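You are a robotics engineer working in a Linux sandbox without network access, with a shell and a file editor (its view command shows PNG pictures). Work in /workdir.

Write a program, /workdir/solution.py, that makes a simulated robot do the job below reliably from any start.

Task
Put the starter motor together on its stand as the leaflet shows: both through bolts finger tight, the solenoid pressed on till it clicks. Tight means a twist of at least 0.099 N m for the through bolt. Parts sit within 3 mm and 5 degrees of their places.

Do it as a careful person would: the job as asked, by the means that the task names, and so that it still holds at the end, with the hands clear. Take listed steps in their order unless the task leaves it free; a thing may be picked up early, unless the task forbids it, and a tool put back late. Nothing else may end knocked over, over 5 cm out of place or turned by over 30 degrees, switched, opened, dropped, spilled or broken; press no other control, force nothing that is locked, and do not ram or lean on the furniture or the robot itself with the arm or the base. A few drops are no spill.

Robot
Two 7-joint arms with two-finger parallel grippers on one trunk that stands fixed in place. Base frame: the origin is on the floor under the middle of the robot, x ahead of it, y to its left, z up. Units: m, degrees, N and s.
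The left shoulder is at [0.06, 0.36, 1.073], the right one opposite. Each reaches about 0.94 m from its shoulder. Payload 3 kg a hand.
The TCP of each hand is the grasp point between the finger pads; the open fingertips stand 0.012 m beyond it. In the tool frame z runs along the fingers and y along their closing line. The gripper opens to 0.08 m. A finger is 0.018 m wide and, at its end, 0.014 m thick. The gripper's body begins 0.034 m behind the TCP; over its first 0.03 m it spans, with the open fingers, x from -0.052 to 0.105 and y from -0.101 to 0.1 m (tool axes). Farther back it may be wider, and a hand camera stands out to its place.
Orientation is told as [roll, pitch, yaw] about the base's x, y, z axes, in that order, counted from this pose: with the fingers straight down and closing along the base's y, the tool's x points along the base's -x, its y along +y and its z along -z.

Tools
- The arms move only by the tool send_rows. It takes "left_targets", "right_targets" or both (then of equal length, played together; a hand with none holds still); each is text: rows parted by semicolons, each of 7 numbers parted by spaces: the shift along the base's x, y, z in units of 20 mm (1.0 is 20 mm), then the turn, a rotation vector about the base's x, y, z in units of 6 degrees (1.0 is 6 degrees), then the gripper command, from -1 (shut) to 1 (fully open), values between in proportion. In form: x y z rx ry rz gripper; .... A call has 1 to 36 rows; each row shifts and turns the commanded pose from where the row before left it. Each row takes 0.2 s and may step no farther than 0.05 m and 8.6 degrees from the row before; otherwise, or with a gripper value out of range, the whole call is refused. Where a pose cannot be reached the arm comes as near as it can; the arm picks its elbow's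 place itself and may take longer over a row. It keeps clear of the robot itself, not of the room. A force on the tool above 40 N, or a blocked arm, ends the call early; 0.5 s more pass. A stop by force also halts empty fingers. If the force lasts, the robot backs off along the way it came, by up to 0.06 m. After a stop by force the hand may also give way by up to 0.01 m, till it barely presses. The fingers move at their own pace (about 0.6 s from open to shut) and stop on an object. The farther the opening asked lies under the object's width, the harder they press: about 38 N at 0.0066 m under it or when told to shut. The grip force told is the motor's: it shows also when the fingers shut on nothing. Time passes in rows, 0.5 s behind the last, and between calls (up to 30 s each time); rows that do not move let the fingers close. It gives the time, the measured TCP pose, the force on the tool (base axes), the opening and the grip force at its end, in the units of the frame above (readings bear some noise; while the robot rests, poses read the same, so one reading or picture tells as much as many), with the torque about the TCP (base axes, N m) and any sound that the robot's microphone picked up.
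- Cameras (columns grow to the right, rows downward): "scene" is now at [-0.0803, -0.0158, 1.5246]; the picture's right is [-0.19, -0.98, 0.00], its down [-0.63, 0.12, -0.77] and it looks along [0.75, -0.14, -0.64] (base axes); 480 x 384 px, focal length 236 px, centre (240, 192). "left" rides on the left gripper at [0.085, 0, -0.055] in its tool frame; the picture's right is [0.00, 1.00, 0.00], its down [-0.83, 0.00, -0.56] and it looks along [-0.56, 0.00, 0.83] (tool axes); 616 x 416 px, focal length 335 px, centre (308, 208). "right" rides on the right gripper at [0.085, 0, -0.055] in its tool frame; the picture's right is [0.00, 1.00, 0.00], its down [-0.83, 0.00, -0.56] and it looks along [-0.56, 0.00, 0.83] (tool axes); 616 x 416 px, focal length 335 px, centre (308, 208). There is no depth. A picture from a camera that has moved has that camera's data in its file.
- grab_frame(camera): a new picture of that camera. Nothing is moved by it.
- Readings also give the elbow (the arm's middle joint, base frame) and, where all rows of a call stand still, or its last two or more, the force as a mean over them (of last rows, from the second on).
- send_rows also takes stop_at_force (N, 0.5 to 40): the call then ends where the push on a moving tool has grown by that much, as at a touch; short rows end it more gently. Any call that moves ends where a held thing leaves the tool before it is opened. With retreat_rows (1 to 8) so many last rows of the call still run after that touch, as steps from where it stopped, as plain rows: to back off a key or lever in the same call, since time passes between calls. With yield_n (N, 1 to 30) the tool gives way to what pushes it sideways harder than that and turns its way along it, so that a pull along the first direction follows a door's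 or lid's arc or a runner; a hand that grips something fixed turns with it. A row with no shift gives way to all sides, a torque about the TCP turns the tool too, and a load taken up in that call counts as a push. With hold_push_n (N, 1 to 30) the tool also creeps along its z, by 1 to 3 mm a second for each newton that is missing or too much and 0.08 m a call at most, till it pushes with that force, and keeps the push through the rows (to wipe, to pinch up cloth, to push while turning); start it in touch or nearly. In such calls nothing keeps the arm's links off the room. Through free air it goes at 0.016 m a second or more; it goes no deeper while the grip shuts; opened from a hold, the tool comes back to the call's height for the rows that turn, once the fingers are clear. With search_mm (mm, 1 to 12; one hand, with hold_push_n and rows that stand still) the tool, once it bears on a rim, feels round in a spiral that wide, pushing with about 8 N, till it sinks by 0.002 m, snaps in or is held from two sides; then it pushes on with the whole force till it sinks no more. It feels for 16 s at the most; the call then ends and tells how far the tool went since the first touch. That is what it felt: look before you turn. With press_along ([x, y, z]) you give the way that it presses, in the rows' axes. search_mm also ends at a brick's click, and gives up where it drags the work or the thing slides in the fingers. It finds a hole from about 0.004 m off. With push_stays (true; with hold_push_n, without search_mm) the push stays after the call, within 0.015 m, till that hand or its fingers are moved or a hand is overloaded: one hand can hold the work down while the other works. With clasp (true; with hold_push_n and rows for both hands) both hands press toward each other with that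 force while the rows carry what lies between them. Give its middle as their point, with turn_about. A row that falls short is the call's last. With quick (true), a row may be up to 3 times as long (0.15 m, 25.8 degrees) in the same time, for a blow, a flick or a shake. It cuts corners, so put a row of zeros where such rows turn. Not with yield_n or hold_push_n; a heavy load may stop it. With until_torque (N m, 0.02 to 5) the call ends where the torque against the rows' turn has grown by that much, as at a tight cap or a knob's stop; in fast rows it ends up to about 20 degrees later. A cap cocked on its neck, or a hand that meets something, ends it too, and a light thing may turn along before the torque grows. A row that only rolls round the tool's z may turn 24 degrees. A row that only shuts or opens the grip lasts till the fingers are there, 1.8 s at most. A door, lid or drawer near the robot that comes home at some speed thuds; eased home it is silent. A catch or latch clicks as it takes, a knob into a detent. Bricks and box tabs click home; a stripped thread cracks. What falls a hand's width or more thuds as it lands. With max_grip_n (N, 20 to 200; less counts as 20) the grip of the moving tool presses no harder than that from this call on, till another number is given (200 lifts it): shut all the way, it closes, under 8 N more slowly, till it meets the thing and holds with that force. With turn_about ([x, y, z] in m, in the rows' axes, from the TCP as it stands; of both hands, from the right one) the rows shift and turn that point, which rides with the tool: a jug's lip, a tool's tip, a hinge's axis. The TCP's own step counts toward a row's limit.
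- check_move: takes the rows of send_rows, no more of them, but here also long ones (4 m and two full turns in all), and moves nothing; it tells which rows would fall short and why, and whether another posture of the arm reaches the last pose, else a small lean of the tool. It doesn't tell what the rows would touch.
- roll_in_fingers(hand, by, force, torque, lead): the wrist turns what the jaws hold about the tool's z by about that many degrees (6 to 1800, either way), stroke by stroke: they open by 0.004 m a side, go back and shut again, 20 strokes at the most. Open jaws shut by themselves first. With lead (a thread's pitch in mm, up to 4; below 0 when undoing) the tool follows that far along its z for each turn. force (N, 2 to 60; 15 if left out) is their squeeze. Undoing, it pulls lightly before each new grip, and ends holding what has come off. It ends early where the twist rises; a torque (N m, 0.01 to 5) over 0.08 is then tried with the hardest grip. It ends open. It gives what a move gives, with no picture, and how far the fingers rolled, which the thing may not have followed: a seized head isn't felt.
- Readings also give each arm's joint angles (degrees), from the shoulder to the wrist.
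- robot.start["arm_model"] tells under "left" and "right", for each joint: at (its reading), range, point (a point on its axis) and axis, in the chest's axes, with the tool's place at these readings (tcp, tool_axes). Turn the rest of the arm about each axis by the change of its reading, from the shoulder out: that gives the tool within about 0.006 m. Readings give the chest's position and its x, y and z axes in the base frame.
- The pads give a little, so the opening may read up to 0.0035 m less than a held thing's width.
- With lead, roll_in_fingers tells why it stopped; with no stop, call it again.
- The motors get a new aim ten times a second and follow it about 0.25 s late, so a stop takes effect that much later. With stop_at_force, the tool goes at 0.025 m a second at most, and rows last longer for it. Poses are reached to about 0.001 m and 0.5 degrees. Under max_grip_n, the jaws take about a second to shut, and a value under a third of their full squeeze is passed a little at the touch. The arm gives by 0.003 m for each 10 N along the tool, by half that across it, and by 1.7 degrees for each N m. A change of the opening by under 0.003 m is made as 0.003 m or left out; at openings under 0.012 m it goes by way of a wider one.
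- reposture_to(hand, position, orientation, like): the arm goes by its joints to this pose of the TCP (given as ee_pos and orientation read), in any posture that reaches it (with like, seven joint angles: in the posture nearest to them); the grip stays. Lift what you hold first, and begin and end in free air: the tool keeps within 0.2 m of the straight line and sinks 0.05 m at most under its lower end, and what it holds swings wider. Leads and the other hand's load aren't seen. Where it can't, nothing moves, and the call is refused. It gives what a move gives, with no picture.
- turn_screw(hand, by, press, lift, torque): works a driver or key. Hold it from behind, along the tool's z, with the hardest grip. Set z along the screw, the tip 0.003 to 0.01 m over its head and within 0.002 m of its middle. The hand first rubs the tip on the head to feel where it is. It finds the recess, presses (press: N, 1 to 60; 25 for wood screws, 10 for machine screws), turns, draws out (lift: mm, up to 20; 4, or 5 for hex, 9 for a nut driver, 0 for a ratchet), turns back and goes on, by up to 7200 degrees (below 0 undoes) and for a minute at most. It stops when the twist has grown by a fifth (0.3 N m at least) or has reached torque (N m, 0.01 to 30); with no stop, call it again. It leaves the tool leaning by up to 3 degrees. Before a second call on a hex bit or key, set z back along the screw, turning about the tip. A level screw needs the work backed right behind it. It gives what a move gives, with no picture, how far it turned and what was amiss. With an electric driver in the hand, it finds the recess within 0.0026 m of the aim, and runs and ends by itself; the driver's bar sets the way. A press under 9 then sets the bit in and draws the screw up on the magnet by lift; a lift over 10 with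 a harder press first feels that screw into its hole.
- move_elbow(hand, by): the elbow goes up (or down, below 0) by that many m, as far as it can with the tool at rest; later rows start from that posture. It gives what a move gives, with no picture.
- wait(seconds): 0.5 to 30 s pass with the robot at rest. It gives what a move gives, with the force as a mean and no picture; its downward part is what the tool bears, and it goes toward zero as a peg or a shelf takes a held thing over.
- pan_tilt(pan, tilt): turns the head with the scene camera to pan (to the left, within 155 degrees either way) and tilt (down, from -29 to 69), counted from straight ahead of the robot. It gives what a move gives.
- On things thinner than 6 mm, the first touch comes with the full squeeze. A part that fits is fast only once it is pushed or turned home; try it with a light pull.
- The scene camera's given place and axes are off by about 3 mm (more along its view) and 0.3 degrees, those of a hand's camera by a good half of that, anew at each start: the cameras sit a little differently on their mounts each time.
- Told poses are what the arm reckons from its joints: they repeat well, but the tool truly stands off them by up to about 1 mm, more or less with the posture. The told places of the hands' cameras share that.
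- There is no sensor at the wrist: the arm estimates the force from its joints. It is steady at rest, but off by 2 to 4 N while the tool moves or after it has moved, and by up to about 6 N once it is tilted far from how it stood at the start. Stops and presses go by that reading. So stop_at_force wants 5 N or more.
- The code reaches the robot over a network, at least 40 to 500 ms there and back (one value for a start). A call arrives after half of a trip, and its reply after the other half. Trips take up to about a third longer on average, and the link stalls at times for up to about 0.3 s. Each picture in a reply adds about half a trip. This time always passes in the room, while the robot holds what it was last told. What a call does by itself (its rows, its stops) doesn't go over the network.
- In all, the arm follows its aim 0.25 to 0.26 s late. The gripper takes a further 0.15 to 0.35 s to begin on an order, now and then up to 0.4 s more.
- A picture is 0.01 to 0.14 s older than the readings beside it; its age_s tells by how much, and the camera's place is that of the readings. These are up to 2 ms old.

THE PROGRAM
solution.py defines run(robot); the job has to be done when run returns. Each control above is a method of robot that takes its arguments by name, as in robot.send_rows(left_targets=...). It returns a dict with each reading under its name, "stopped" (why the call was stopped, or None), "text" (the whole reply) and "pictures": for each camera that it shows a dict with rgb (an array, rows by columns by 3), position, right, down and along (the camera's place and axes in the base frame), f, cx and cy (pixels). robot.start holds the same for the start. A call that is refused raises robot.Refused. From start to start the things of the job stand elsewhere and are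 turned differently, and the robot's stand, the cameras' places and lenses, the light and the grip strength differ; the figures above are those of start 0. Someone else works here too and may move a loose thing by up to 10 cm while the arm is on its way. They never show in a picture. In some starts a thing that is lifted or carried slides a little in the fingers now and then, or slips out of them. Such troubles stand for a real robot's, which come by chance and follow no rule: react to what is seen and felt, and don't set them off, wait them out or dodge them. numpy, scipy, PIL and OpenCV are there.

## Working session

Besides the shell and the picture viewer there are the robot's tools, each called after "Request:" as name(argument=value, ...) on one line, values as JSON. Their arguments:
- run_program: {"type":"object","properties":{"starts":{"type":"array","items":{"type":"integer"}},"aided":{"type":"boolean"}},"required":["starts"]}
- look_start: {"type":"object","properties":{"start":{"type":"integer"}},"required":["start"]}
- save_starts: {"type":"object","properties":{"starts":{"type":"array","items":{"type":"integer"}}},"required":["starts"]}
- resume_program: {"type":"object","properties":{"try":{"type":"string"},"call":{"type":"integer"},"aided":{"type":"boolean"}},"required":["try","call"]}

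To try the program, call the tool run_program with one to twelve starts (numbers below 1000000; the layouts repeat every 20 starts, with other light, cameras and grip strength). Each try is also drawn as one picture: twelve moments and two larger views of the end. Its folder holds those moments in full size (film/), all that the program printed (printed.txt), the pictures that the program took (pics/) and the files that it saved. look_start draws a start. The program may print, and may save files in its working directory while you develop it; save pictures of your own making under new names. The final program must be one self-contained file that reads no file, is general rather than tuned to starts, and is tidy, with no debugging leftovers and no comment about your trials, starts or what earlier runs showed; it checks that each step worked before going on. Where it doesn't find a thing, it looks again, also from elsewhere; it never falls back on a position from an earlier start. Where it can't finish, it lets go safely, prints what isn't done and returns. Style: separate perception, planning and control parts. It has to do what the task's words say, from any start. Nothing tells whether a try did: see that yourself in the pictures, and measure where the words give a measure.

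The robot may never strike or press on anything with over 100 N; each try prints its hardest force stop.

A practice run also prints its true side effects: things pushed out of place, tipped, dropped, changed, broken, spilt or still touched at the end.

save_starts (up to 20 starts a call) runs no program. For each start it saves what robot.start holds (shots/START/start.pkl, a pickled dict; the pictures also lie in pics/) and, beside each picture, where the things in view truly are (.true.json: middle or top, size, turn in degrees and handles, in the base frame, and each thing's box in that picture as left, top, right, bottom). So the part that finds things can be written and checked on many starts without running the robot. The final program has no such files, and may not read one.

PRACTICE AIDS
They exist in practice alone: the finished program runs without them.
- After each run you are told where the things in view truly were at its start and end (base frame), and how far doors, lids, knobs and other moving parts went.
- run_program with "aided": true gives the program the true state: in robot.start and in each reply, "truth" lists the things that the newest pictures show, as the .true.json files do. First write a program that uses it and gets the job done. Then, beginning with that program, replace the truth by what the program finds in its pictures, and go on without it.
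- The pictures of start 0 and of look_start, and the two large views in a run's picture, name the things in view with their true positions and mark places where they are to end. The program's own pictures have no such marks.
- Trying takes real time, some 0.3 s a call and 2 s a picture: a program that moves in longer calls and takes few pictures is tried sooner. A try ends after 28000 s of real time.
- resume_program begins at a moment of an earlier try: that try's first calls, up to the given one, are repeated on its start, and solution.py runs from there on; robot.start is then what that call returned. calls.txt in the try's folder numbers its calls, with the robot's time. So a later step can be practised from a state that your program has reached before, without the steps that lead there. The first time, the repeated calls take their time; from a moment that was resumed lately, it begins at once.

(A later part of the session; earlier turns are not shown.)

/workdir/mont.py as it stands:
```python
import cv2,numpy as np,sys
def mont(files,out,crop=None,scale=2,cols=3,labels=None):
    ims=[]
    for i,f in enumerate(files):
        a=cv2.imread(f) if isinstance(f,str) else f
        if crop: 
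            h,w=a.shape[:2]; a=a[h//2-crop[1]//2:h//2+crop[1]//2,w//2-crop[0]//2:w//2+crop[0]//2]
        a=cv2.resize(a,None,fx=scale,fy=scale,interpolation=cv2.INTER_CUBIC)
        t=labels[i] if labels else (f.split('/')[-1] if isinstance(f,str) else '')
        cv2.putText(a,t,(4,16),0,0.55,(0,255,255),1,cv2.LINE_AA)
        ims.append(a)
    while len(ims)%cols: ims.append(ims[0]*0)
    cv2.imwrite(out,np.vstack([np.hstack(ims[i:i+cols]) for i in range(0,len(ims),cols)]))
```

```bash
cd /workdir; cat src/f_job.py src/z_dev.py; cat summ.sh resume.py show.py t2.py
```

```text
# =============================================================================
# The job
# =============================================================================

GOOD_FIT = 0.42
TOUCH = 8.0
BOLT_TORQUE = 0.15


class Unfinished(Exception):
    """The job cannot be taken any further."""


class Bench:
    """What is known of the things on the bench."""

    def __init__(self):
        self.housing, self.parts = leaflet()
        self.racks = []
        self.clear_table = np.zeros((0, 3))

    @property
    def table(self):
        return self.housing.pose.p[2] - TABLE_UNDER_HOUSING

    def known(self, *without):
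        return [part for part in (self.housing, *self.parts, *self.racks) if part.pose is not None and part not in without]

    def loose(self):
        return [part for part in self.known() if not part.installed]

    def missing(self):
        """The parts whose place is unknown, those that are easiest to tell first."""
        return sorted((part for part in self.parts if part.pose is None),
                      key=lambda part: (bool(part.rack) and part.shape is not ARMATURE, -part.shape.radius))

    def obstacles(self, *without):
        obstacles = Obstacles()
        if self.housing.pose is None:
            obstacles.add((0.0, 0.0), 0.0, half=(2.0, 2.0))
            return obstacles
        obstacles.add((0.0, 0.0), self.table, half=(2.0, 2.0))
        for x, y, half_x, half_y, top in STAND_PLATES:
            centre = self.housing.pose.apply([x, y, top])
            obstacles.add(centre, centre[2], half=(half_x, half_y), yaw=self.housing.pose.yaw)
        for part in self.known(*without):
            obstacles.add_part(part.shape, part.pose)
        return obstacles

    def blockers(self, part, view):
        """The placed shapes that may hide some of the part from the view."""
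        eye = view.camera.p
        sight = part.pose.apply(part.shape.middle) - eye
        found = []
        for other in self.known(part):
            offset = other.pose.apply(other.shape.middle) - eye
            nearest = np.clip(offset @ sight / (sight @ sight), 0.0, 1.0) * sight
            if np.linalg.norm(offset - nearest) < sum(np.hypot(p.shape.radius, p.shape.height / 2) for p in (part, other)):
                found.append((other.shape, other.pose))
        return found

    def search(self, views):
        """Looks for the missing parts in the views."""
        area = grid(([1, 0, 0], 0.23, 0.004), ([0, 1, 0], 0.56, 0.004)) + [0.71, self.housing.pose.p[1], self.table]
        places = area[(np.rint((area - area[0]) / 0.004) % 3 == 0).all(1)]
        patch = np.concatenate([circle(0.02, 0.0, 6), circle(0.045, 0.0, 12)])
        self.clear_table = places[Colouring(views, [TABLE_BLUE]).blobs(patch, places) > 0.6]
        for part in self.missing():
            placed = [(other.shape, other.pose) for other in self.known() if other not in self.racks]
            fit = find_standing(part, area, views, placed)
            dev_found(part, fit)  #DEV
            if fit:
                part.pose = fit.pose
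                if part.rack:
                    self.racks.append(rack_under(part))

    def audit(self, view):
        """Forgets the loose parts that the view should show but does not; returns whether there were any."""
        gone = False
        for part in self.known():
            if part.installed or part.rack or not view.shows(part.pose.apply(part.shape.circles(6).reshape(-1, 3))).all():
                continue
            fit = measure_standing(part, part.pose, [view], 4 * MM, self.blockers(part, view))
            if fit.points > 30 and fit.support < 0.36:
                dev_fit("GONE", part, fit, view, part.pose)  #DEV
                part.pose, gone = None, True
        return gone

    def remeasure(self, part, view):
        """Updates the pose of an installed part as this view shows it."""
        fit = measure_standing(part, part.pose, [view], 4 * MM, self.blockers(part, view), (2.0, 2.0, 0.7, 0.2, 0.2, 2.0))
        dev_fit("base", part, fit, view, part.pose)  #DEV
        if fit.support > GOOD_FIT:
            part.pose = fit.pose
        return fit.support > GOOD_FIT


@dataclass
class Load:
    """A part in a hand: its pose in the tool frame, and the pose from which it was taken."""
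    hand: Hand
    part: Part
    held: Pose
    origin: Pose

    def tool_for(self, pose):
        return pose @ self.held.inverse()


class Job:
    def __init__(self, robot):
        self.link = Link(robot)
        self.hands = [Hand(self.link, side) for side in ("left", "right")]
        self.bench = Bench()
        self.load = None

    # ---- Moving about -------------------------------------------------------

    def travel(self, hand, goal):
        """Takes a hand, with what it carries, to the goal clear of everything known."""
        points, load = hand_points(max(hand.opening, hand.jaws)), self.load if self.load and self.load.hand is hand else None
        if load:
            points = np.concatenate([points, load.held.apply(load.part.shape.circles().reshape(-1, 3))])
        route = plan_route(hand.aim, goal, hand.shoulder, points, self.bench.obstacles(load and load.part),
                           0.015 if load else 0.03)
        if hand.glide(*route):
            raise Setback("the hand was stopped on its way")

    def go_over(self, hand, goal):
        """Takes an empty hand straight up to the goal's height and then to the goal."""
        if hand.aim.p[2] < goal.p[2] - 0.03:
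            hand.glide(hand.aim.raised(min(goal.p[2] - hand.aim.p[2], 0.12)), settle=0)
        hand.jaws = FULL_OPENING
        self.travel(hand, goal)

    def park(self, hand):
        rest = Pose([0.5, 0.45 * np.sign(hand.shoulder[1]), 1.05], TOOL_DOWN)
        if np.linalg.norm(hand.aim.p - rest.p) > 0.02:
            self.go_over(hand, rest)

    def make_room(self, hand):
        self.park(self.hands[hand is self.hands[0]])

    # ---- Looking ------------------------------------------------------------

    def look_from(self, tool, hand=None):
        if hand is None or stretch(hand.shoulder, tool) > ARM_REACH:
            hand = min(self.hands, key=lambda option: stretch(option.shoulder, tool))
        self.make_room(hand)
        self.go_over(hand, tool)
        return hand.look()

    def find_stand(self):
        space = grid(([1, 0, 0], 0.22, 0.012), ([0, 1, 0], 0.45, 0.012), (UP, 0.1, 0.02)) + [0.7, -0.1, 0.82]
        views = []
        for wide in (False, True):
            views += [self.look_from(tool) for tool in stand_lookouts(wide)]
            fit = find_housing(space, views)
            if fit:
                self.bench.housing.pose = fit.pose
                return
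        raise Unfinished("the nose housing was not found")

    def survey(self):
        """Looks over the bench till all parts are found, or all lookouts have been tried."""
        for wide in (False, True):
            if self.bench.missing():
                views = [self.look_from(tool) for tool in bench_lookouts(self.bench.housing.pose, wide)]
                self.bench.audit(views[-1])
                self.bench.search(views)

    # ---- Taking and putting -------------------------------------------------

    def approach(self, plan):
        """Brings the hand over the part, and makes sure that it and its neighbours still stand where they stood."""
        part, hand, bench = plan.part, plan.hand, self.bench
        midway = (part.pose.p[1] + bench.housing.pose.p[1]) / 2
        if bench.audit(self.look_from(lookout(bench.housing.pose, 0.63, midway), hand)):
            raise Setback("something has been moved")
        self.make_room(hand)
        self.go_over(hand, grip_pose(part, part.pose, plan.pick_heading, plan.lean).raised(HOVER))
        view = hand.look()
        tilt = 3.0 if part.shape is BOLT else 1.0 if part.rack else 0.0
        fit = measure_standing(part, part.pose, [view], 8 * MM, bench.blockers(part, view),
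                               (3.0, 3.0, 0.4, tilt, tilt, 5.0), any_yaw=True)
        dev_fit("hover", part, fit, view, part.pose)  #DEV
        part.pose = fit.pose if fit.support > GOOD_FIT else None
        if bench.audit(view) or part.pose is None:
            raise Setback("something has been moved")

    def pick(self, plan):
        part, hand = plan.part, plan.hand
        grip = grip_pose(part, part.pose, plan.pick_heading, plan.lean)
        hand.set_jaws(part.width + JAW_MARGIN)
        if hand.feel(grip.raised(0.03), TOUCH) or hand.feel(grip, TOUCH):
            part.pose = None
            raise Setback("the fingers met something on their way down")
        hand.set_jaws(0.0)
        dev_note("grip", dev_mm(hand.pose.p - grip.p), hand.opening, hand.reading("gripper_force"), hand.force)  #DEV
        if abs(hand.opening - part.width) > 3.5 * MM:
            part.pose = None
            raise Setback("the jaws did not close on it")
        if part.shape is BOLT:
            part.pose = Pose(part.pose.p, part.pose.R @ about_z(wrap(plan.pick_heading - part.pose.yaw, BOLT.period)))
        self.load = Load(hand, part, hand.pose.inverse() @ part.pose, part.pose)
        if hand.feel(hand.aim.shifted(part.pose.R[:, 2] * (part.rack + 0.006)), 15.0):
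            raise Setback("it does not come free")

    def sight_load(self):
        """Measures how the part sits in the fingers; returns the view."""
        load = self.load
        view = load.hand.look()
        fit = measure_held(load.part, load.held, view)
        dev_fit("held", load.part, fit, view, view.tool @ load.held)  #DEV
        if load.hand.opening < load.part.width / 2:
            raise Dropped("the fingers are empty")
        if fit.support < GOOD_FIT:
            raise Setback("it sits askew in the fingers")
        load.part.pose, load.held = fit.pose, view.tool.inverse() @ fit.pose
        return view

    def aim_at_seat(self, part, view):
        """The pose in which the held part is to end, from its base as the view shows it."""
        bench = self.bench
        if not bench.remeasure(part.base, view):
            dev_note("BASE NOT SEEN")  #DEV
        seat = seat_pose(part, bench.housing)
        turn = wrap(seat.yaw - part.pose.yaw, part.shape.period) if part.keyed else 0.0
        return upright(seat.p, part.pose.yaw + turn)

    def lower(self, plan):
        """Brings the held part down to where it is let go; returns the pose of its seat."""
        load, hand, part = self.load, self.load.hand, self.load.part
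        above = seat_pose(part, self.bench.housing).raised(max(part.entry + 0.02, part.short + 0.045))
        self.travel(hand, grip_pose(part, above, plan.place_heading, plan.lean))
        for _ in range(3):
            seat = self.aim_at_seat(part, self.sight_load())
            for _ in range(3):
                goal = load.tool_for(seat.raised(part.entry + 0.004))
                hand.glide(goal, step=0.015)
                self.sight_load()
                if np.linalg.norm(part.pose.p - seat.raised(part.entry + 0.004).p) < 0.8 * MM:
                    break
            goal = load.tool_for(seat.raised(part.short))
            touched = hand.feel(goal.raised(0.0 if part.short else -0.006), TOUCH)
            height = hand.pose.p[2] - goal.p[2]
            dev_note("down", touched, dev_mm(hand.pose.p - goal.p), hand.force, hand.opening)  #DEV
            dev_truth(self, part)  #DEV
            if touched != bool(part.short) and abs(height) < 2.0 * MM:
                return seat
            hand.look()  #DEV
            hand.feel(load.tool_for(seat.raised(above.p[2] - seat.p[2])), 15.0)
        raise Setback("it does not go into its seat")

    def let_go(self, pose):
        """Opens the fingers on the part, which is then taken to be at the pose, and lifts the hand off."""
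        load, self.load = self.load, None
        load.part.pose = pose
        load.hand.set_jaws(load.hand.opening + 0.01)
        load.hand.glide(load.hand.aim.raised(HOVER), step=0.02)

    def put_down(self, pose):
        """Stands the held part on the table, or back in its rack."""
        load = self.load
        goal = load.tool_for(pose)
        self.travel(load.hand, goal.shifted(pose.R[:, 2] * (load.part.rack + 0.015)))
        load.hand.feel(goal.shifted(pose.R[:, 2] * -0.01), TOUCH)
        self.let_go(pose)

    def snap_on(self):
        for _ in range(3):
            if any("snap" in sound for sound in self.link.sounds):
                return
            self.load.hand.press_down(30)
        raise Setback("it does not click")

    def check_seated(self, part, hand):
        view, seat = hand.look(), part.pose
        others = self.bench.blockers(part, view)
        if part.shape is BOLT:
            fit = measure_head(seat.raised(-THREAD_TRAVEL), view, others)
        else:
            fit = measure_seated(part.shape, seat, (-3 * MM, part.short + 4 * MM), view, others)
        dev_fit("seated", part, fit, view, seat)  #DEV
        dev_truth(self, part)  #DEV
        if fit.support < 0.3 or abs(fit.pose.p[2] - seat.p[2]) > 2.5 * MM:
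            dev_note("NOT SEATED?")  #DEV
        part.pose = upright(fit.pose.p, fit.pose.yaw) if part.shape is not BOLT else seat

    def recover(self, setback):
        """Gets both hands empty and free after a setback."""
        try:
            if self.load and not isinstance(setback, Dropped):
                self.put_down(self.load.origin)
        except Dropped:
            pass
        if self.load:
            self.load.part.pose, self.load = None, None
        for hand in self.hands:
            if hand.aim.p[2] < self.bench.table + LOOKOUT_HEIGHT - 0.02:
                hand.set_jaws(max(hand.opening + 0.01, hand.jaws))
                hand.feel(hand.aim.raised(HOVER), 15.0)

    def install(self, part):
        for _ in range(9):
            dev_note("=====", part.name, self.link.readings["time_s"])  #DEV
            try:
                self.survey()
                if part.pose is None:
                    raise Unfinished(f"the {part.name} was not found")
                plan = plan_step(part, self.bench, self.hands)
                if plan is None:
                    raise Unfinished(f"no hand can get at the {part.name}")
                dev_note("plan", plan.part.name, plan.hand.side, plan.lean, plan.pick_heading, round(plan.place_heading), round(plan.cost), plan.spot and dev_mm(plan.spot.p))  #DEV
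                self.approach(plan)
                self.pick(plan)
                if plan.spot:
                    turn = plan.place_heading - plan.pick_heading
                    plan.part.rack = 0.0
                    self.put_down(upright(plan.spot.p, plan.part.pose.yaw + turn))
                    continue
                self.link.sounds.clear()
                seat = self.lower(plan)
                if part.shape is SOLENOID:
                    self.snap_on()
                self.let_go(seat)
                self.check_seated(part, plan.hand)
                part.installed = True
                return
            except Setback as setback:
                print(f"{part.name}: {setback}; trying again")
                dev_setback(self, part)  #DEV
                self.recover(setback)
        raise Unfinished(f"the {part.name} could not be put in")

    # ---- The through bolts --------------------------------------------------

    def turn_bolt(self, bolt):
        """Turns a bolt some way in, a little only once its head nears the ear; returns whether it stood tight."""
        hand = min(self.hands, key=lambda option: flat_distance(option.shoulder, bolt.pose.p))
        heading = bearing(bolt.pose.p - hand.shoulder)
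        self.make_room(hand)
        hand.jaws = 0.05
        self.travel(hand, grip_pose(bolt, bolt.pose, heading, 0.0).raised(0.04))
        view = hand.look()
        self.bench.remeasure(bolt.base, view)
        home = seat_pose(bolt, self.bench.housing).raised(-THREAD_TRAVEL)
        fit = measure_head(home, view, self.bench.blockers(bolt, view))
        dev_fit("head", bolt, fit, view, home)  #DEV
        bolt.pose = upright(fit.pose.apply(UP * BOLT_HEAD) - UP * BOLT_HEAD)
        gap = bolt.pose.p[2] - home.p[2]
        grip = grip_pose(bolt, bolt.pose, heading, 0.0)
        hand.set_jaws(bolt.width + JAW_MARGIN)
        if hand.feel(grip, TOUCH):
            dev_note("TOUCHED BOLT")  #DEV
        tight, rolled = hand.roll(np.clip((gap - 0.6 * MM) / THREAD_PITCH * 360, 180, 900), BOLT_TORQUE)
        dev_note("drift", dev_mm(hand.pose.p - grip.p))  #DEV
        hand.glide(hand.aim.raised(0.04))
        dev_truth(self, bolt, bolt.base)  #DEV
        return tight, rolled

    def tighten(self, bolts):
        """Screws the bolts down by turns, so that the end cover stays level, till both stand tight."""
        settled = 0
        for turn in range(20):
            tight, rolled = self.turn_bolt(bolts[turn % 2])
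            settled = 0 if not tight else settled + 1 if abs(rolled) < 45 else 1
            if settled == 2:
                return
        raise Unfinished("the through bolts did not get tight")

    # ---- The whole job ------------------------------------------------------

    def assemble(self):
        if self.bench.housing.pose is None:  #DEV
            self.find_stand()
        bolts = [part for part in self.bench.parts if part.shape is BOLT]
        for part in self.bench.parts:
            dev_snap(self)  #DEV
            if not part.installed:
                self.install(part)
            if part is bolts[-1]:
                dev_snap(self)  #DEV
                if DEV_SKIP: continue  #DEV
                self.tighten(bolts)


def run(robot):
    job = Job(robot)
    try:
        job.assemble()
        print("The starter motor is assembled.")
    except (Unfinished, Setback, robot.Refused) as trouble:
        print(f"Stopped: {trouble}.")
        print("Not in place:", ", ".join(part.name for part in job.bench.parts if not part.installed) or "nothing")
    for hand in job.hands:
        job.park(hand)


import pickle, time, traceback
DEV = dict(log=[], n=0, truth={}, ims=[], snaps={}, T=[])
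_out = open('out.txt', 'w')
_print = print
def print(*a): _print(*a, file=_out, flush=True)
def dev_note(*a): print(*a)
def dev_cand(*a): pass
def dev_mm(v): return (np.asarray(v) * 1e3).round(1)
def dev_found(part, fit): print('  found', part.name, fit and (dev_mm(fit.pose.p), round(fit.pose.tilt), round(fit.support, 2)))
def dev_view(hand, view, picture):
    DEV['log'].append(dict(side=hand.side, pic={k: cv2.imencode('.png', np.asarray(v))[1] if k == 'rgb' else v for k, v in picture.items() if k in ('rgb', 'f', 'cx', 'cy')}, tool=(view.tool.p, view.tool.R),
                           cam=(view.camera.p, view.camera.R), opening=view.opening, fits=[], truth=list(DEV.get('last', [])), call=DEV['n']))
    view.index = len(DEV['log']) - 1
def dev_fit(tag, part, fit, view, before):
    c = part.shape.middle if part.shape is not BOLT or tag == 'held' else UP * .13
    print('  fit', view.index, tag, part.name, 'moved', dev_mm(fit.pose.apply(c) - before.apply(c)), rotation_vector(fit.pose.R @ before.R.T).round(1),
          'sup %.2f/%d' % (fit.support, fit.points), 'at', dev_mm(fit.pose.p), 'yaw %.1f' % fit.pose.yaw)
    DEV['log'][view.index]['fits'].append(dict(tag=tag, name=part.name, pose=(fit.pose.p, fit.pose.R), before=(before.p, before.R), support=fit.support))
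def dev_truth(job, *parts, everywhere=False):
    for t in DEV.get('last', []):
        if t['name'] in [p.name for p in parts] and (everywhere or flat_distance(t['centre'], (.77, -.13)) < .07): print('  TRUTH', t['name'], t['centre'], t['foot_top_z'], 'yaw', t['yaw'], 'tilt', t['tilt'])
def dev_setback(job, part):
    print('SETBACK at call', DEV['n'], [(h.side, dev_mm(h.pose.p), h.opening) for h in job.hands]); dev_truth(job, part, everywhere=True)
_call = Link.call
def _logged(self, control, **a):
    r = _call(self, control, **a)
    ex = [l for l in r['text'].split('\n') if l.split(':')[0] not in self.robot.start and 'joints allow' not in l and 'mean force' not in l and 'as much as was asked' not in l and 'stops so far' not in l]
    if ex: print('   TEXT', ex)
    DEV['last'] = r.get('truth', [])
    return r
Link.call = _logged
class Counted:
    def __init__(self, robot): self._r = robot; self.start = robot.start; self.Refused = robot.Refused
    def __getattr__(self, name):
        def f(**a):
            DEV['n'] += 1
            return getattr(self._r, name)(**a)
        return f
def dev_snap(job):
    P = lambda p: None if p is None else (p.p, p.R); b = job.bench
    DEV['snaps'][DEV['n']] = dict(parts=[(P(p.pose), p.installed, p.rack) for p in (b.housing, *b.parts)], racks=[(r.pose.p, r.shape.height) for r in b.racks],
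        clear=b.clear_table, hands=[(P(h.aim), h.jaws, list(h.mounts), list(h.camera_offsets)) for h in job.hands])
    print('SNAP at call', DEV['n'], 'real %.0f' % (time.time() - DEV['t0']))
_init = Job.__init__
def _resumed(job, robot):
    import base64
    S, call, model = pickle.loads(base64.b64decode(DEV_RESUME))
    robot.start = dict(robot.start, arm_model=model); robot.start['pictures'] = dict.fromkeys(('left', 'right'))
    told = Hand.told_tool; Hand.told_tool = lambda *a: None
    _init(job, robot); Hand.told_tool = told; b = job.bench
    for p, (pose, inst, rack) in zip((b.housing, *b.parts), S['parts']): p.pose, p.installed, p.rack = pose and Pose(*pose), inst, rack
    b.racks = [rack_under(Part('', None, rack=h, pose=upright(p))) for p, h in S['racks']]
    for h, (aim, jaws, mounts, offs) in zip(job.hands, S['hands']): h.aim, h.jaws, h.mounts, h.camera_offsets = Pose(*aim), jaws, mounts, offs
    DEV['n'] = call; b.clear_table = S.get('clear', b.clear_table)
DEV_RESUME = None
DEV_SKIP = False
_run = run
def run(robot):
    DEV['t0'] = time.time()
    if DEV_RESUME: Job.__init__ = _resumed
    try: _run(Counted(robot))
    except Exception: print(traceback.format_exc())
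    pickle.dump(DEV['log'], open('log.pkl', 'wb')); pickle.dump(DEV['snaps'], open('snaps.pkl', 'wb'))
    print('END real %.0f' % (time.time() - DEV['t0']), 'calls', DEV['n'], 'views', len(DEV['log']))
#!/bin/bash
for d in /workdir/runs/$1*; do echo "== $(basename $d) $(grep END $d/out.txt)"; grep -E -A${2:-0} "SETBACK|trying|Stopped|Not in|Error|NOT|GONE|heard: (thud|cr)|TOUCHED|force on the tool passed" $d/out.txt | grep -v "^--" | cut -c1-190; done
import sys,pickle,base64,glob
run,call=sys.argv[1],int(sys.argv[2])
S=pickle.load(open(glob.glob(f'runs/{run}*/snaps.pkl')[0],'rb'))[call]
m=pickle.load(open('shots/0/start.pkl','rb'))['arm_model']
open('solution.py','a').write('\nDEV_RESUME=%r\n'%base64.b64encode(pickle.dumps((S,call,m))))
exec(open('/workdir/dev.py').read())
SH={p.name:p.shape for p in [leaflet()[0]]+leaflet()[1]}
def load(run):
    log=pickle.load(open(glob.glob(f'/workdir/runs/{run}*/log.pkl')[0],'rb'))
    return log
def mkview(e):
    if e['pic']['rgb'].ndim<3: e['pic']['rgb']=cv2.imdecode(e['pic']['rgb'],1)
    return View(e['pic'],Pose(*e['cam']),Pose(*e['tool']),e['opening'])
def draw(e,scale=1.3,fits=True):
    v=mkview(e); im=cv2.resize((255*(v.rgb/255)**0.8).astype('u1')[...,::-1].copy(),None,fx=scale,fy=scale,interpolation=cv2.INTER_CUBIC)
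    for f in e['fits'] if fits else ():
        P,_=visible_edges(SH[f['name']],Pose(*f['pose']),v,(),spacing=5)
        for u in (v.project(P)+.5)*scale-.5: cv2.circle(im,tuple((u*16).astype(int).tolist()),12,(0,255,0),-1,cv2.LINE_AA,4)
    return im[::-1,::-1].copy()
if __name__=='__main__':
    log=load(sys.argv[1]); ids=[int(a) for a in sys.argv[2].split(',')]; sc=float(sys.argv[3]) if len(sys.argv)>3 else 1.2
    w=int(sys.argv[4]) if len(sys.argv)>4 else 616
    ims=[draw(log[i],sc,'-n' not in sys.argv) for i in ids]; ims=[a[:,int((616-w)/2*sc):int((616-w)/2*sc)+int(w*sc)] for a in ims]
    mont(ims,'v/a.png',None,1,min(len(ids),max(1,int(1600/(w*sc)))),[str(i) for i in ids])
exec(open('data.py').read())
exec(open('src/f_job.py').read())
import time
class H:
    def __init__(s,side): s.side=side; s.shoulder=np.array([.06,.36 if side=='left' else -.36,1.073])
hands=[H('left'),H('right')]
def bench_for(k):
    T=layout(k); b=Bench(); b.housing.pose=upright([.77,-.12,.827])
    for p in b.parts:
        c=[t for t in T if t['name']==p.name]
        if not c: print('no',p.name); p.pose=upright([.5,.5,.74]); continue
        t=c[0]; T.remove(t); p.pose=tpose(t)
        if p.rack: b.racks.append(rack_under(p))
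    return b
if __name__=='__main__':
  for k in map(int,sys.argv[1:]):
    b=bench_for(k); out=[]; t0=time.time()
    b.clear_table=grid(([1,0,0],.16,.012),([0,1,0],.42,.012))+[.73,-.1,.74]
    for p in b.parts:
      for _ in range(5):
        pl=plan_step(p,b,hands)
        out.append('%s:%s'%(p.name[:3],'%s%d/%d'%(pl.hand.side[0],pl.lean,pl.cost) if pl else 'NONE'+str(p.pose.p[:2])))
        if pl and pl.spot: out[-1]+='<<%s %s to %s>>'%(pl.part.name,pl.part.pose.p[:2].round(2),pl.spot.p[:2].round(2)); pl.part.pose=pl.spot; continue
        p.pose=seat_pose(p,b.housing); p.installed=True; break
    print(k,'%.0fs'%(time.time()-t0),' '.join(out[3:-4]+out[-1:]))
```

```bash
cd /workdir; ls runs; cat runs/019*/printed.txt | cut -c1-260 | head -30; ls runs/019*; cat dev.py data.py | head -70
```

```text
002_start1
003_start0
004_start0
005_start0
006_start0
009_start3
010_start1
010_start8
011_start1
012_start0
013_start1
014_start1
015_start1
016_start2
016_start3
016_start4
016_start5
016_start6
016_start7
017_start2
017_start3
017_start4
018_start10
018_start11
018_start12
018_start13
018_start14
018_start15
018_start3
018_start5
018_start6
018_start7
018_start8
018_start9
019_start0
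020_start21
020_start27
020_start35
020_start36
020_start37
020_start38
calls.txt
film
film.png
log.pkl
out.txt
pics
printed.txt
snaps.pkl
solution.py
import glob,pickle,sys
for f in sorted(glob.glob('/workdir/src/[a-e]_*.py')): exec(compile(open(f).read(),f,'exec'))
from mont import mont
def dev_note(*a): print(*a)
def loadlog(f):
    log,T=pickle.load(open(f,'rb')); M={}
    for side in('left','right'):
        r=[calibrate_mount(e['pic'],e['opening']) for e in log if e['side']==side]
        a=np.array([[*x[0]*1e3,x[1],x[2]] for x in r]); g=a[:,4]<0.3
        M[side]=(np.median(a[g,:3],0)*MM,np.median(a[g,3])); 
        if '-v' in sys.argv: print(side,g.sum(),len(g),np.median(a[g],0).round(2),a[g].std(0).round(2))
    for e in log:
        tool=Pose(*e['tool']); e['view']=View(e['pic'],tool@mounted_camera(*M[e['side']]),tool,e['opening'])
    return log,T
def overlay(view,items,size=200,scale=3,centre=None,others=()):
    c=view.project(items[0][1].apply(items[0][0].middle)) if centre is None else centre
    M=np.array([[scale,0,-(c[0]-size/2)*scale],[0,scale,-(c[1]-size/2)*scale]])
    im=cv2.warpAffine((255*(view.rgb/255)**0.7).astype('u1')[...,::-1].copy(),M,(int(size*scale),)*2,flags=cv2.INTER_CUBIC)
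    for sh,po in items:
        P,_=visible_edges(sh,po,view,others,spacing=4)
        for u in view.project(P)@M[:,:2].T+M[:,2]: cv2.circle(im,tuple((u*16).astype(int).tolist()),14,(0,255,0),-1,cv2.LINE_AA,4)
    return im[::-1,::-1].copy()
exec(open('/workdir/show.py').read().split("if __name__")[0])
import json
def tpose(t):
    if t['name']=='through bolt':
        return Pose([.86,t['centre'][1],.745],rotation([0,3*np.sign(t['centre'][0]-.86),0]))
    if 'housing' in t['name']: return upright([.77,-.12,.827])
    return upright([*t['centre'][:2],t['foot_top_z'][0]],t['yaw']+90)
def layout(k):
    out={}
    for kk in (k%20,k%20+20,k%20+40):
      for c in('scene','left','right'):
        for t in json.load(open(f'/workdir/shots/{kk}/pics/000_{c}.true.json'))['things']: out[(t['name'],round(t['centre'][0],2),round(t['centre'][1],2))]=t
    return [t for t in out.values()]
def startviews(k):
    S=pickle.load(open(f'/workdir/shots/{k}/start.pkl','rb')); vs=[]
    for c in('left','right','scene'):
        p=S['pictures'][c]; cam=Pose(p['position'],Rotation.from_matrix(np.array([p[a] for a in('right','down','along')]).T).as_matrix())
        vs.append(View(p,cam,None if c=='scene' else cam@CAMERA.inverse(),.08))
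    return vs
SH['starter nose housing']=HOUSING
```

```bash
cd /workdir; for d in runs/018_start{10,14,5}; do echo == $d; grep -E "brush holder|end cover|solenoid [mf\[(]|planet carrier" $d/out.txt | grep -E "fit|TRUTH|plan " | grep -v "base" | sed -e 's/moved.*sup/sup/' | cut -c1-150; done | head -120
```

```text
== runs/018_start10
plan planet carrier left 26.0 -45.0 -45 76 None
  fit 38 hover planet carrier sup 0.79/288 at [860.2  61.1 744.7] yaw -0.0
  fit 39 held planet carrier sup 0.71/413 at [ 772.  -120.3  871.8] yaw 0.8
  fit 40 held planet carrier sup 0.71/415 at [ 771.2 -118.5  854.8] yaw 0.5
  TRUTH planet carrier [0.771, -0.119, 0.827] [0.782, 0.872] yaw -91.0 tilt 0
  fit 41 seated planet carrier sup 0.64/106 at [ 771.2 -118.6  758.7] yaw 0.5
  TRUTH planet carrier [0.77, -0.119, 0.804] [0.759, 0.85] yaw -89.0 tilt 0
  fit 43 GONE end cover sup 0.34/356 at [ 638.4 -395.   740.7] yaw 37.6
  fit 68 hover solenoid sup 0.69/454 at [ 670.7 -272.7  740.1] yaw -11.3
plan brush holder left 30.0 -37.5 -57 120 None
  fit 92 hover brush holder sup 0.71/616 at [786.4  22.4 739.2] yaw 22.4
  fit 93 held brush holder sup 0.69/647 at [ 772.  -118.9  963.1] yaw 4.6
  fit 94 held brush holder sup 0.71/647 at [ 771.4 -118.2  946.8] yaw 1.6
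  TRUTH brush holder [0.771, -0.119, 0.926] [0.917, 0.934] yaw -95.0 tilt 0
  fit 95 seated brush holder sup 0.66/608 at [ 771.9 -118.   916.7] yaw -2.7
  TRUTH brush holder [0.771, -0.119, 0.925] [0.917, 0.933] yaw -95.0 tilt 0
plan end cover right 0.0 0.0 -35 25 None
  fit 97 hover end cover sup 0.80/612 at [ 637.7 -398.8  739.6] yaw 34.6
  fit 98 held end cover sup 0.64/545 at [ 771.3 -118.1  968.5] yaw -0.1
  fit 99 held end cover sup 0.67/544 at [ 772.3 -120.5  945.9] yaw -0.0
  fit 100 held end cover sup 0.66/544 at [ 772.6 -119.2  945.9] yaw -0.1
  fit 101 held end cover sup 0.66/544 at [ 772.5 -119.2  945.8] yaw -0.1
  TRUTH end cover [0.772, -0.119, 0.939] [0.924, 0.954] yaw -90.0 tilt 0
  fit 102 seated end cover sup 0.71/615 at [ 772.3 -119.8  924. ] yaw 0.3
  TRUTH end cover [0.772, -0.119, 0.939] [0.924, 0.954] yaw -90.0 tilt 0
  fit 124 hover solenoid sup 0.64/540 at [ 741.9 -465.1  739. ] yaw -1.4
  fit 125 held solenoid sup 0.61/497 at [ 770.9 -179.   884.8] yaw 3.1
  fit 126 held solenoid sup 0.58/497 at [ 771.  -178.5  866.3] yaw 0.8
  fit 127 held solenoid sup 0.56/498 at [ 771.5 -178.4  866. ] yaw -0.2
  fit 128 held solenoid sup 0.55/498 at [ 770.9 -179.2  867.1] yaw -0.8
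  TRUTH solenoid [0.771, -0.177, 0.865] [0.827, 0.902] yaw -91.0 tilt 1
  fit 129 seated solenoid sup 0.58/561 at [ 770.9 -178.6  825.3] yaw 0.3
  TRUTH solenoid [0.771, -0.178, 0.863] [0.826, 0.9] yaw -91.0 tilt 0
== runs/018_start14
plan planet carrier left 26.0 -45.0 -45 76 None
  fit 21 hover planet carrier sup 0.71/293 at [860.   60.3 745.2] yaw -0.6
  fit 22 held planet carrier sup 0.63/423 at [ 770.4 -119.2  871.6] yaw 0.6
  fit 23 held planet carrier sup 0.64/424 at [ 770.8 -118.7  856.4] yaw -0.1
  fit 24 held planet carrier sup 0.64/424 at [ 769.6 -118.4  856. ] yaw -0.1
  TRUTH planet carrier [0.769, -0.119, 0.827] [0.781, 0.872] yaw -91.0 tilt 1
  fit 25 seated planet carrier sup 0.54/110 at [ 770.  -118.7  759.5] yaw -0.5
  TRUTH planet carrier [0.77, -0.119, 0.804] [0.759, 0.85] yaw -91.0 tilt 0
plan brush holder right 0.0 60.0 31 51 None
  fit 62 hover brush holder sup 0.76/518 at [674.3  26.1 740.3] yaw 30.1
  fit 63 held brush holder sup 0.46/576 at [ 770.4 -119.9  963.6] yaw 2.2
  fit 64 held brush holder sup 0.48/576 at [ 770.9 -119.9  947.9] yaw -1.0
  TRUTH brush holder [0.771, -0.12, 0.925] [0.917, 0.934] yaw -92.0 tilt 0
  fit 65 seated brush holder sup 0.72/524 at [ 770.6 -120.3  917.5] yaw -0.3
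  TRUTH brush holder [0.771, -0.121, 0.925] [0.917, 0.933] yaw -92.0 tilt 0
plan end cover right 0.0 0.0 17 14 None
  fit 67 hover end cover sup 0.79/599 at [ 701.1 -417.1  740. ] yaw -17.2
  fit 68 held end cover sup 0.55/610 at [ 770.2 -120.5  969.1] yaw -0.6
  fit 69 held end cover sup 0.58/609 at [ 770.7 -119.7  946.6] yaw -0.2
  TRUTH end cover [0.771, -0.12, 0.94] [0.924, 0.955] yaw -90.0 tilt 0
  fit 70 seated end cover sup 0.74/607 at [ 771.  -120.2  924.1] yaw 0.1
  TRUTH end cover [0.771, -0.12, 0.939] [0.924, 0.954] yaw -90.0 tilt 0
  fit 88 hover solenoid sup 0.55/538 at [ 596.6 -278.4  739.4] yaw -17.3
  fit 89 held solenoid sup 0.62/508 at [ 770.2 -177.7  883. ] yaw 5.6
  fit 90 held solenoid sup 0.56/509 at [ 770.  -178.4  867. ] yaw 0.6
  TRUTH solenoid [0.771, -0.178, 0.864] [0.827, 0.901] yaw -97.0 tilt 0
  fit 91 seated solenoid sup 0.53/547 at [ 770.1 -178.2  825.8] yaw -0.4
  TRUTH solenoid [0.771, -0.178, 0.863] [0.826, 0.9] yaw -97.0 tilt 0
== runs/018_start5
plan planet carrier left 26.0 -37.5 -35 77 None
  fit 22 hover planet carrier sup 0.78/296 at [860.   59.2 745.5] yaw -0.1
  fit 23 held planet carrier sup 0.67/408 at [ 768.5 -121.   871.1] yaw 2.5
  fit 24 held planet carrier sup 0.66/408 at [ 768.2 -121.   855.6] yaw 2.0
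  TRUTH planet carrier [0.769, -0.121, 0.827] [0.782, 0.872] yaw -88.0 tilt 0
  fit 25 seated planet carrier sup 0.67/108 at [ 768.5 -120.7  759.9] yaw 3.6
  TRUTH planet carrier [0.769, -0.121, 0.804] [0.759, 0.85] yaw -86.0 tilt 0
plan brush holder left 26.0 -37.5 -52 87 None
  fit 58 hover brush holder sup 0.69/608 at [780.8  30.5 740.3] yaw 20.9
  fit 59 held brush holder sup 0.69/639 at [ 768.7 -121.7  963.2] yaw 8.3
  fit 60 held brush holder sup 0.69/642 at [ 769.7 -121.8  948.1] yaw 2.7
  TRUTH brush holder [0.769, -0.121, 0.926] [0.917, 0.934] yaw -92.0 tilt 0
  fit 61 seated brush holder sup 0.63/596 at [ 769.3 -121.7  917.9] yaw -0.5
  TRUTH brush holder [0.769, -0.121, 0.925] [0.917, 0.933] yaw -92.0 tilt 0
plan end cover right 0.0 -22.5 -24 26 None
  fit 63 hover end cover sup 0.76/594 at [ 641.9 -417.8  739.3] yaw 3.9
  fit 64 held end cover sup 0.64/564 at [ 769.  -122.1  968.7] yaw 2.3
  fit 65 held end cover sup 0.67/563 at [ 768.6 -121.1  945.7] yaw 2.2
  TRUTH end cover [0.768, -0.121, 0.939] [0.924, 0.954] yaw -87.0 tilt 0
  fit 66 seated end cover sup 0.73/588 at [ 768.8 -121.   923.1] yaw 2.4
  TRUTH end cover [0.769, -0.121, 0.939] [0.924, 0.954] yaw -87.0 tilt 0
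  fit 86 hover solenoid sup 0.64/528 at [ 605.6 -332.8  738.9] yaw 32.4
  fit 87 held solenoid sup 0.60/535 at [ 769.4 -177.6  882.4] yaw 1.4
  fit 88 held solenoid sup 0.57/535 at [ 769.7 -178.6  865.9] yaw 1.9
  TRUTH solenoid [0.77, -0.177, 0.866] [0.828, 0.904] yaw -89.0 tilt 1
  fit 90 held solenoid sup 0.59/535 at [ 769.7 -178.5  882.8] yaw 3.2
  fit 91 held solenoid sup 0.58/535 at [ 770.3 -178.9  867.5] yaw 2.3
  TRUTH solenoid [0.77, -0.177, 0.865] [0.827, 0.902] yaw -89.0 tilt 1
  fit 92 seated solenoid sup 0.57/538 at [ 770.2 -179.4  825.4] yaw 3.2
  TRUTH solenoid [0.77, -0.178, 0.863] [0.826, 0.9] yaw -89.0 tilt 0
```

```bash
cd /workdir; head -c 3000 runs/019*/out.txt; echo; tail -45 runs/019*/solution.py | cut -c1-200; cat dropdata.py
```

```text
glide left [-0.6 -0.5  0.6] [-0.  -0.1 -0. ] 
glide right [-0.1  0.7  0.3] [0. 0. 0.] 
== face
left miss [0.5 0.1 0.4] [0.2 0.2 0.3] None [12.0, 13.9, -3.5, 121.6, 96.8, 84.3, -45.5] [0.2129, 0.332, 1.3599] [-2.1  0.6 -0.3]
right miss [ 0.3 -0.1  0.1] [ 0.  -0.  -0.3] None [-1.7, 13.7, 8.6, 122.2, 93.6, 83.9, -136.1] [0.2141, -0.3521, 1.361] [2.1 0.3 2.3]
left miss [-0.1  0.3 -0.1] [0.2 0.2 0.3] None [16.8, 16.5, 1.1, 117.7, 102.5, 76.8, -45.5] [0.2211, 0.3099, 1.3529] [-1.2 -1.2 -2.6]
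right miss [ 0.6 -0.5  0.4] [ 0.  -0.  -0.3] None [1.6, 15.0, 11.3, 120.4, 97.3, 79.0, -136.2] [0.2189, -0.3393, 1.3572] [ 0.9 -0.4  1.9]
right miss [ 0.6 -0.3  0.2] [ 0.  -0.  -0.3] None [3.6, 16.2, 12.9, 118.8, 99.3, 76.1, -136.3] [0.2238, -0.3311, 1.3539] [1.2 0.  0. ]
right miss [ 0.4 -0.5  0.5] [ 0.  -0.  -0.4] None [5.0, 17.1, 13.8, 117.5, 100.5, 74.1, -136.3] [0.227, -0.3259, 1.352] [ 0.7 -0.9 -0.8]
right miss [0.4 0.1 0.4] [ 0.  -0.   0.1] None [-2.0, 13.9, 8.9, 121.9, 93.3, 84.0, -135.9] [0.2151, -0.3527, 1.3602] [0.9 0.4 0.4]
left miss [0.3 0.2 0.7] [ 0.2  0.1 -0. ] None [11.2, 13.9, -2.7, 121.5, 96.5, 84.3, -45.5] [0.214, 0.334, 1.36] [-2.3 -1.3  1.2]
left miss [0.4 0.4 1.6] [-0.1 -0.1 -0.1] None [7.5, -10.5, -0.6, 126.0, 0.0, 64.4, 6.8] [0.0829, 0.3578, 1.399] [ 0.9 -2.3  0.3]
right miss [ 1.6  0.  -0.6] [-0.1  0.   0. ] None [-17.9, -11.1, 23.6, 125.9, 4.8, 64.4, 3.2] [0.0831, -0.333, 1.398] [1.4 0.2 0.6]
== face2
left miss [-0.4 -1.1  1.3] [-0.   0.   0.2] None [5.5, 13.8, 3.6, 121.7, 95.9, 83.0, 44.2] [0.2139, 0.3399, 1.36] [ 0.4  0.9 -2.8]
right miss [ 1.7  0.4 -0.4] [-0.1  0.  -0.3] None [-15.0, 14.8, 22.9, 121.9, 91.4, 80.6, -46.1] [0.217, -0.3689, 1.3588] [1.3 0.7 0.8]
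left miss [-0.3 -0.7  1.3] [-0.   0.   0.2] None [10.5, 16.7, 8.0, 117.6, 101.4, 75.3, 44.1] [0.224, 0.3181, 1.3521] [-1.2 -1.3 -1.3]
right miss [ 1.3  0.5 -0.9] [-0.1  0.  -0.2] None [-11.2, 16.5, 25.3, 120.1, 94.7, 75.6, -46.4] [0.2249, -0.3569, 1.3549] [ 0.8 -0.9  0.7]
right miss [ 1.4  0.8 -0.7] [-0.1  0.  -0.2] None [-8.9, 17.8, 26.7, 118.4, 96.5, 72.5, -46.6] [0.2309, -0.3489, 1.351] [ 0.6 -0.3  0.3]
right miss [ 0.9  0.7 -0.4] [-0.1  0.  -0.2] None [-7.3, 18.8, 27.6, 117.1, 97.7, 70.4, -46.7] [0.235, -0.344, 1.349] [1.1 0.2 0.6]
right miss [ 1.   1.1 -0.7] [-0.1  0.  -0.2] None [-14.6, 14.8, 22.6, 121.9, 91.4, 80.7, -46.1] [0.2171, -0.3679, 1.359] [0.4 1.3 0.8]
left miss [-0.5 -0.8  1.6] [-0.   0.   0.2] None [4.9, 13.8, 4.2, 121.7, 95.8, 82.9, 44.2] [0.2138, 0.3409, 1.3599] [-0.2  0.5 -0.8]
left miss [-0.1 -0.5  1.2] [ 0.  -0.1  0.1] None [6.4, -10.6, 0.6, 126.0, 0.1, 64.5, 7.1] [0.0832, 0.357, 1.3991] [ 3.3 -2.1  1.4]
right miss [1.8 0.3 0.1] [-0.1  0.   0. ] None [-17.3, -11.0, 23.0, 125.7, 4.6, 64.6, 3.4] [0.0829, -0.333, 1.3981] [ 0.9 -0.6  0.7]
== vee
left miss [0.5 0.1 0.6] [-0.1  0.   0. ] None [28.3, 4.3, -13.1, 117.1, 70.7, 63.6, -112.5] [0.161, 0.327, 1.3819] [ 2.   0.1 -0.4]
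right miss [ 1.8  0.2 -0.3] [ 0.1  0.1 -0.1] None [1.3, 1.5, 9.2, 117.1, 66.8, 67.7, -111
    print('SNAP at call', DEV['n'], 'real %.0f' % (time.time() - DEV['t0']))
_init = Job.__init__
def _resumed(job, robot):
    import base64
    S, call, model = pickle.loads(base64.b64decode(DEV_RESUME))
    robot.start = dict(robot.start, arm_model=model); robot.start['pictures'] = dict.fromkeys(('left', 'right'))
    told = Hand.told_tool; Hand.told_tool = lambda *a: None
    _init(job, robot); Hand.told_tool = told; b = job.bench
    for p, (pose, inst, rack) in zip((b.housing, *b.parts), S['parts']): p.pose, p.installed, p.rack = pose and Pose(*pose), inst, rack
    b.racks = [rack_under(Part('', None, rack=h, pose=upright(p))) for p, h in S['racks']]
    for h, (aim, jaws, mounts, offs) in zip(job.hands, S['hands']): h.aim, h.jaws, h.mounts, h.camera_offsets = Pose(*aim), jaws, mounts, offs
    DEV['n'] = call; b.clear_table = S.get('clear', b.clear_table)
DEV_RESUME = None
DEV_SKIP = False
_run = run
def run(robot):
    DEV['t0'] = time.time()
    if DEV_RESUME: Job.__init__ = _resumed
    try: _run(Counted(robot))
    except Exception: print(traceback.format_exc())
    for e in DEV['log']: e['pic']['rgb'] = cv2.imencode('.png', np.asarray(e['pic']['rgb']))[1]
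    pickle.dump(DEV['log'], open('log.pkl', 'wb')); pickle.dump(DEV['snaps'], open('snaps.pkl', 'wb'))
    print('END real %.0f' % (time.time() - DEV['t0']), 'calls', DEV['n'], 'views', len(DEV['log']))

def _run(robot):
    job=Job(robot); L,R=job.hands
    for h in job.hands: job.park(h)
    def go(h,goal,step=.04):
        st=h.move(goal,step=step,settle=2)
        print(h.side,'miss',dev_mm(h.pose.p-goal.p),rotation_vector(h.pose.R@goal.R.T).round(1),st,h.reading('joint angles'),h.reading('elbow'),h.force)
        return st
    def shot(n):
        p=robot.grab_frame(camera='scene')['pictures']['scene']
    M=np.array([.6,0.,1.08])
    def att(side,tilt,roll): return rotation([-side*tilt,0,0])@about_z(roll)@TOOL_DOWN
    for name,tl,rl,tr,rr,off,jl,jr in [('face',90,0,90,90,0.0,.06,.06),('face2',90,90,90,0,0.0,.06,.03),('vee',60,-90,60,90,.03,.05,.05),('vee2',45,-90,45,90,.03,.05,.05)]:
        print('==',name)
        a=Pose(M,att(1,tl,rl)); b=Pose(M-off*att(-1,tr,rr)[:,2],att(-1,tr,rr))
        L.jaws,R.jaws=jl,jr
        go(L,a@Pose([0,0,-.08])); go(R,b@Pose([0,0,-.1])); go(L,a)
        for back in (.05,.02,0.):
            if go(R,b@Pose([0,0,-back]),.01): break
        shot(name)
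        go(R,b@Pose([0,0,-.1])); go(L,a@Pose([0,0,-.08]))
        for h in job.hands: go(h,Pose([.55,.3*np.sign(h.shoulder[1]),1.1],TOOL_DOWN))

def _run(robot):
    job=Job(robot); b=job.bench; job.find_stand(); job.survey()
    rng=np.random.default_rng(int(abs(job.link.robot.start['left_ee_pos'][0])*1e4)); cases=[]
    order=[b.parts[i] for i in rng.permutation(15)]
    seen={}
    for part in order:
        if part.pose is None: continue
        print('=====',part.name)
        try:
            keep=[(p,p.pose) for p in b.parts if not p.installed and p.pose is not None]
            for p in b.parts:
                if p is not part and p.pose is None: p.pose=upright([2,2,0])
            base=part.base; old=part.base,part.seat
            part.base,part.seat=b.housing,np.array([0,0,.02])
            plan=plan_transfer(part,upright([.70,part.pose.p[1]*.7,.87]),.02,job.hands,b.obstacles(part),ELBOW_ROOM)
            if plan is None: print('no plan'); continue
            hand=plan.hand; job.make_room(hand)
            job.go_over(hand, grip_pose(part, part.pose, plan.pick_heading, plan.lean).raised(HOVER))
            view=hand.look(); tilt = 3.0 if part.shape is BOLT else 1.0 if part.rack else 0.0
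            fit=measure_standing(part, part.pose, [view], 12 * MM, b.blockers(part, view),(3.0, 3.0, 0.4, tilt, tilt, 5.0), any_yaw=True)
            if fit.support<GOOD_FIT: print('not there'); continue
            part.pose=fit.pose; job.pick(plan)
            hand.glide(hand.aim.raised(.03),settle=0)
            P=np.array([rng.uniform(.64,.78),np.clip(part.pose.p[1]+rng.uniform(-.1,.1),-.42,.22),0])
            R=rotation([*rng.uniform(-35,35,1),rng.uniform(-35,10),0])@hand.aim.R
            goal=Pose([P[0],P[1],.74+part.tips+rng.uniform(.06,.13)],R)
            pts=np.concatenate([hand_points(.08),job.load.held.apply(part.shape.circles().reshape(-1,3))])
            goal=goal.raised(b.obstacles(part).lift_needed(goal.apply(pts),.02))
            job.travel(hand,goal); job.load=None; hand.set_jaws(.08); hand.glide(hand.aim.raised(.05))
        except Setback as s:
            print('setback',s); job.load=None; hand.set_jaws(.08)
            if not isinstance(s,Dropped): hand.glide(hand.aim.raised(.05)); continue
        known=[(p.name,p.pose.p,p.pose.R) for p in b.known(part) if not getattr(p,'fallen',0)]
        before=dict(seen); n0=len(DEV['log']); T={}
        for tool in bench_lookouts(b.housing.pose,False):
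            job.look_from(tool)
            for t in DEV['last']: T[t['name'],tuple(np.round(t['centre'],2))]=t
        c=[t for t in T.values() if t['name']==part.name and all(np.linalg.norm(np.array(t['centre'])-q.pose.apply(q.shape.middle))>.008 for q in b.known(part) if q.name==part.name)]
        part.fallen=1
        if not c: print('LOST'); part.pose=upright([2,2,0]); continue
        t=c[0]; print('  TRUTH',t); C=np.array(t['centre'])
        part.pose=upright(C-part.shape.middle)
        hand=min(job.hands,key=lambda h:flat_distance(h.shoulder,C)); job.make_room(hand)
        for off in (-60,0,60):
            for lean in (0,10,20,30):
                R=tool_attitude(bearing(C-hand.shoulder)+off,lean); tool=Pose(C-R@[-.01,0,.13],R)
                tool=tool.raised(b.obstacles().lift_needed(tool.apply(hand_points(.08)),.03))
                if stretch(hand.shoulder,tool)<ARM_REACH: job.go_over(hand,tool); hand.look(); break
        cases.append(dict(name=part.name,truth=t,all=list(T.values()),views=(n0,len(DEV['log'])),known=known))
        pickle.dump(cases,open('cases.pkl','wb'))
```

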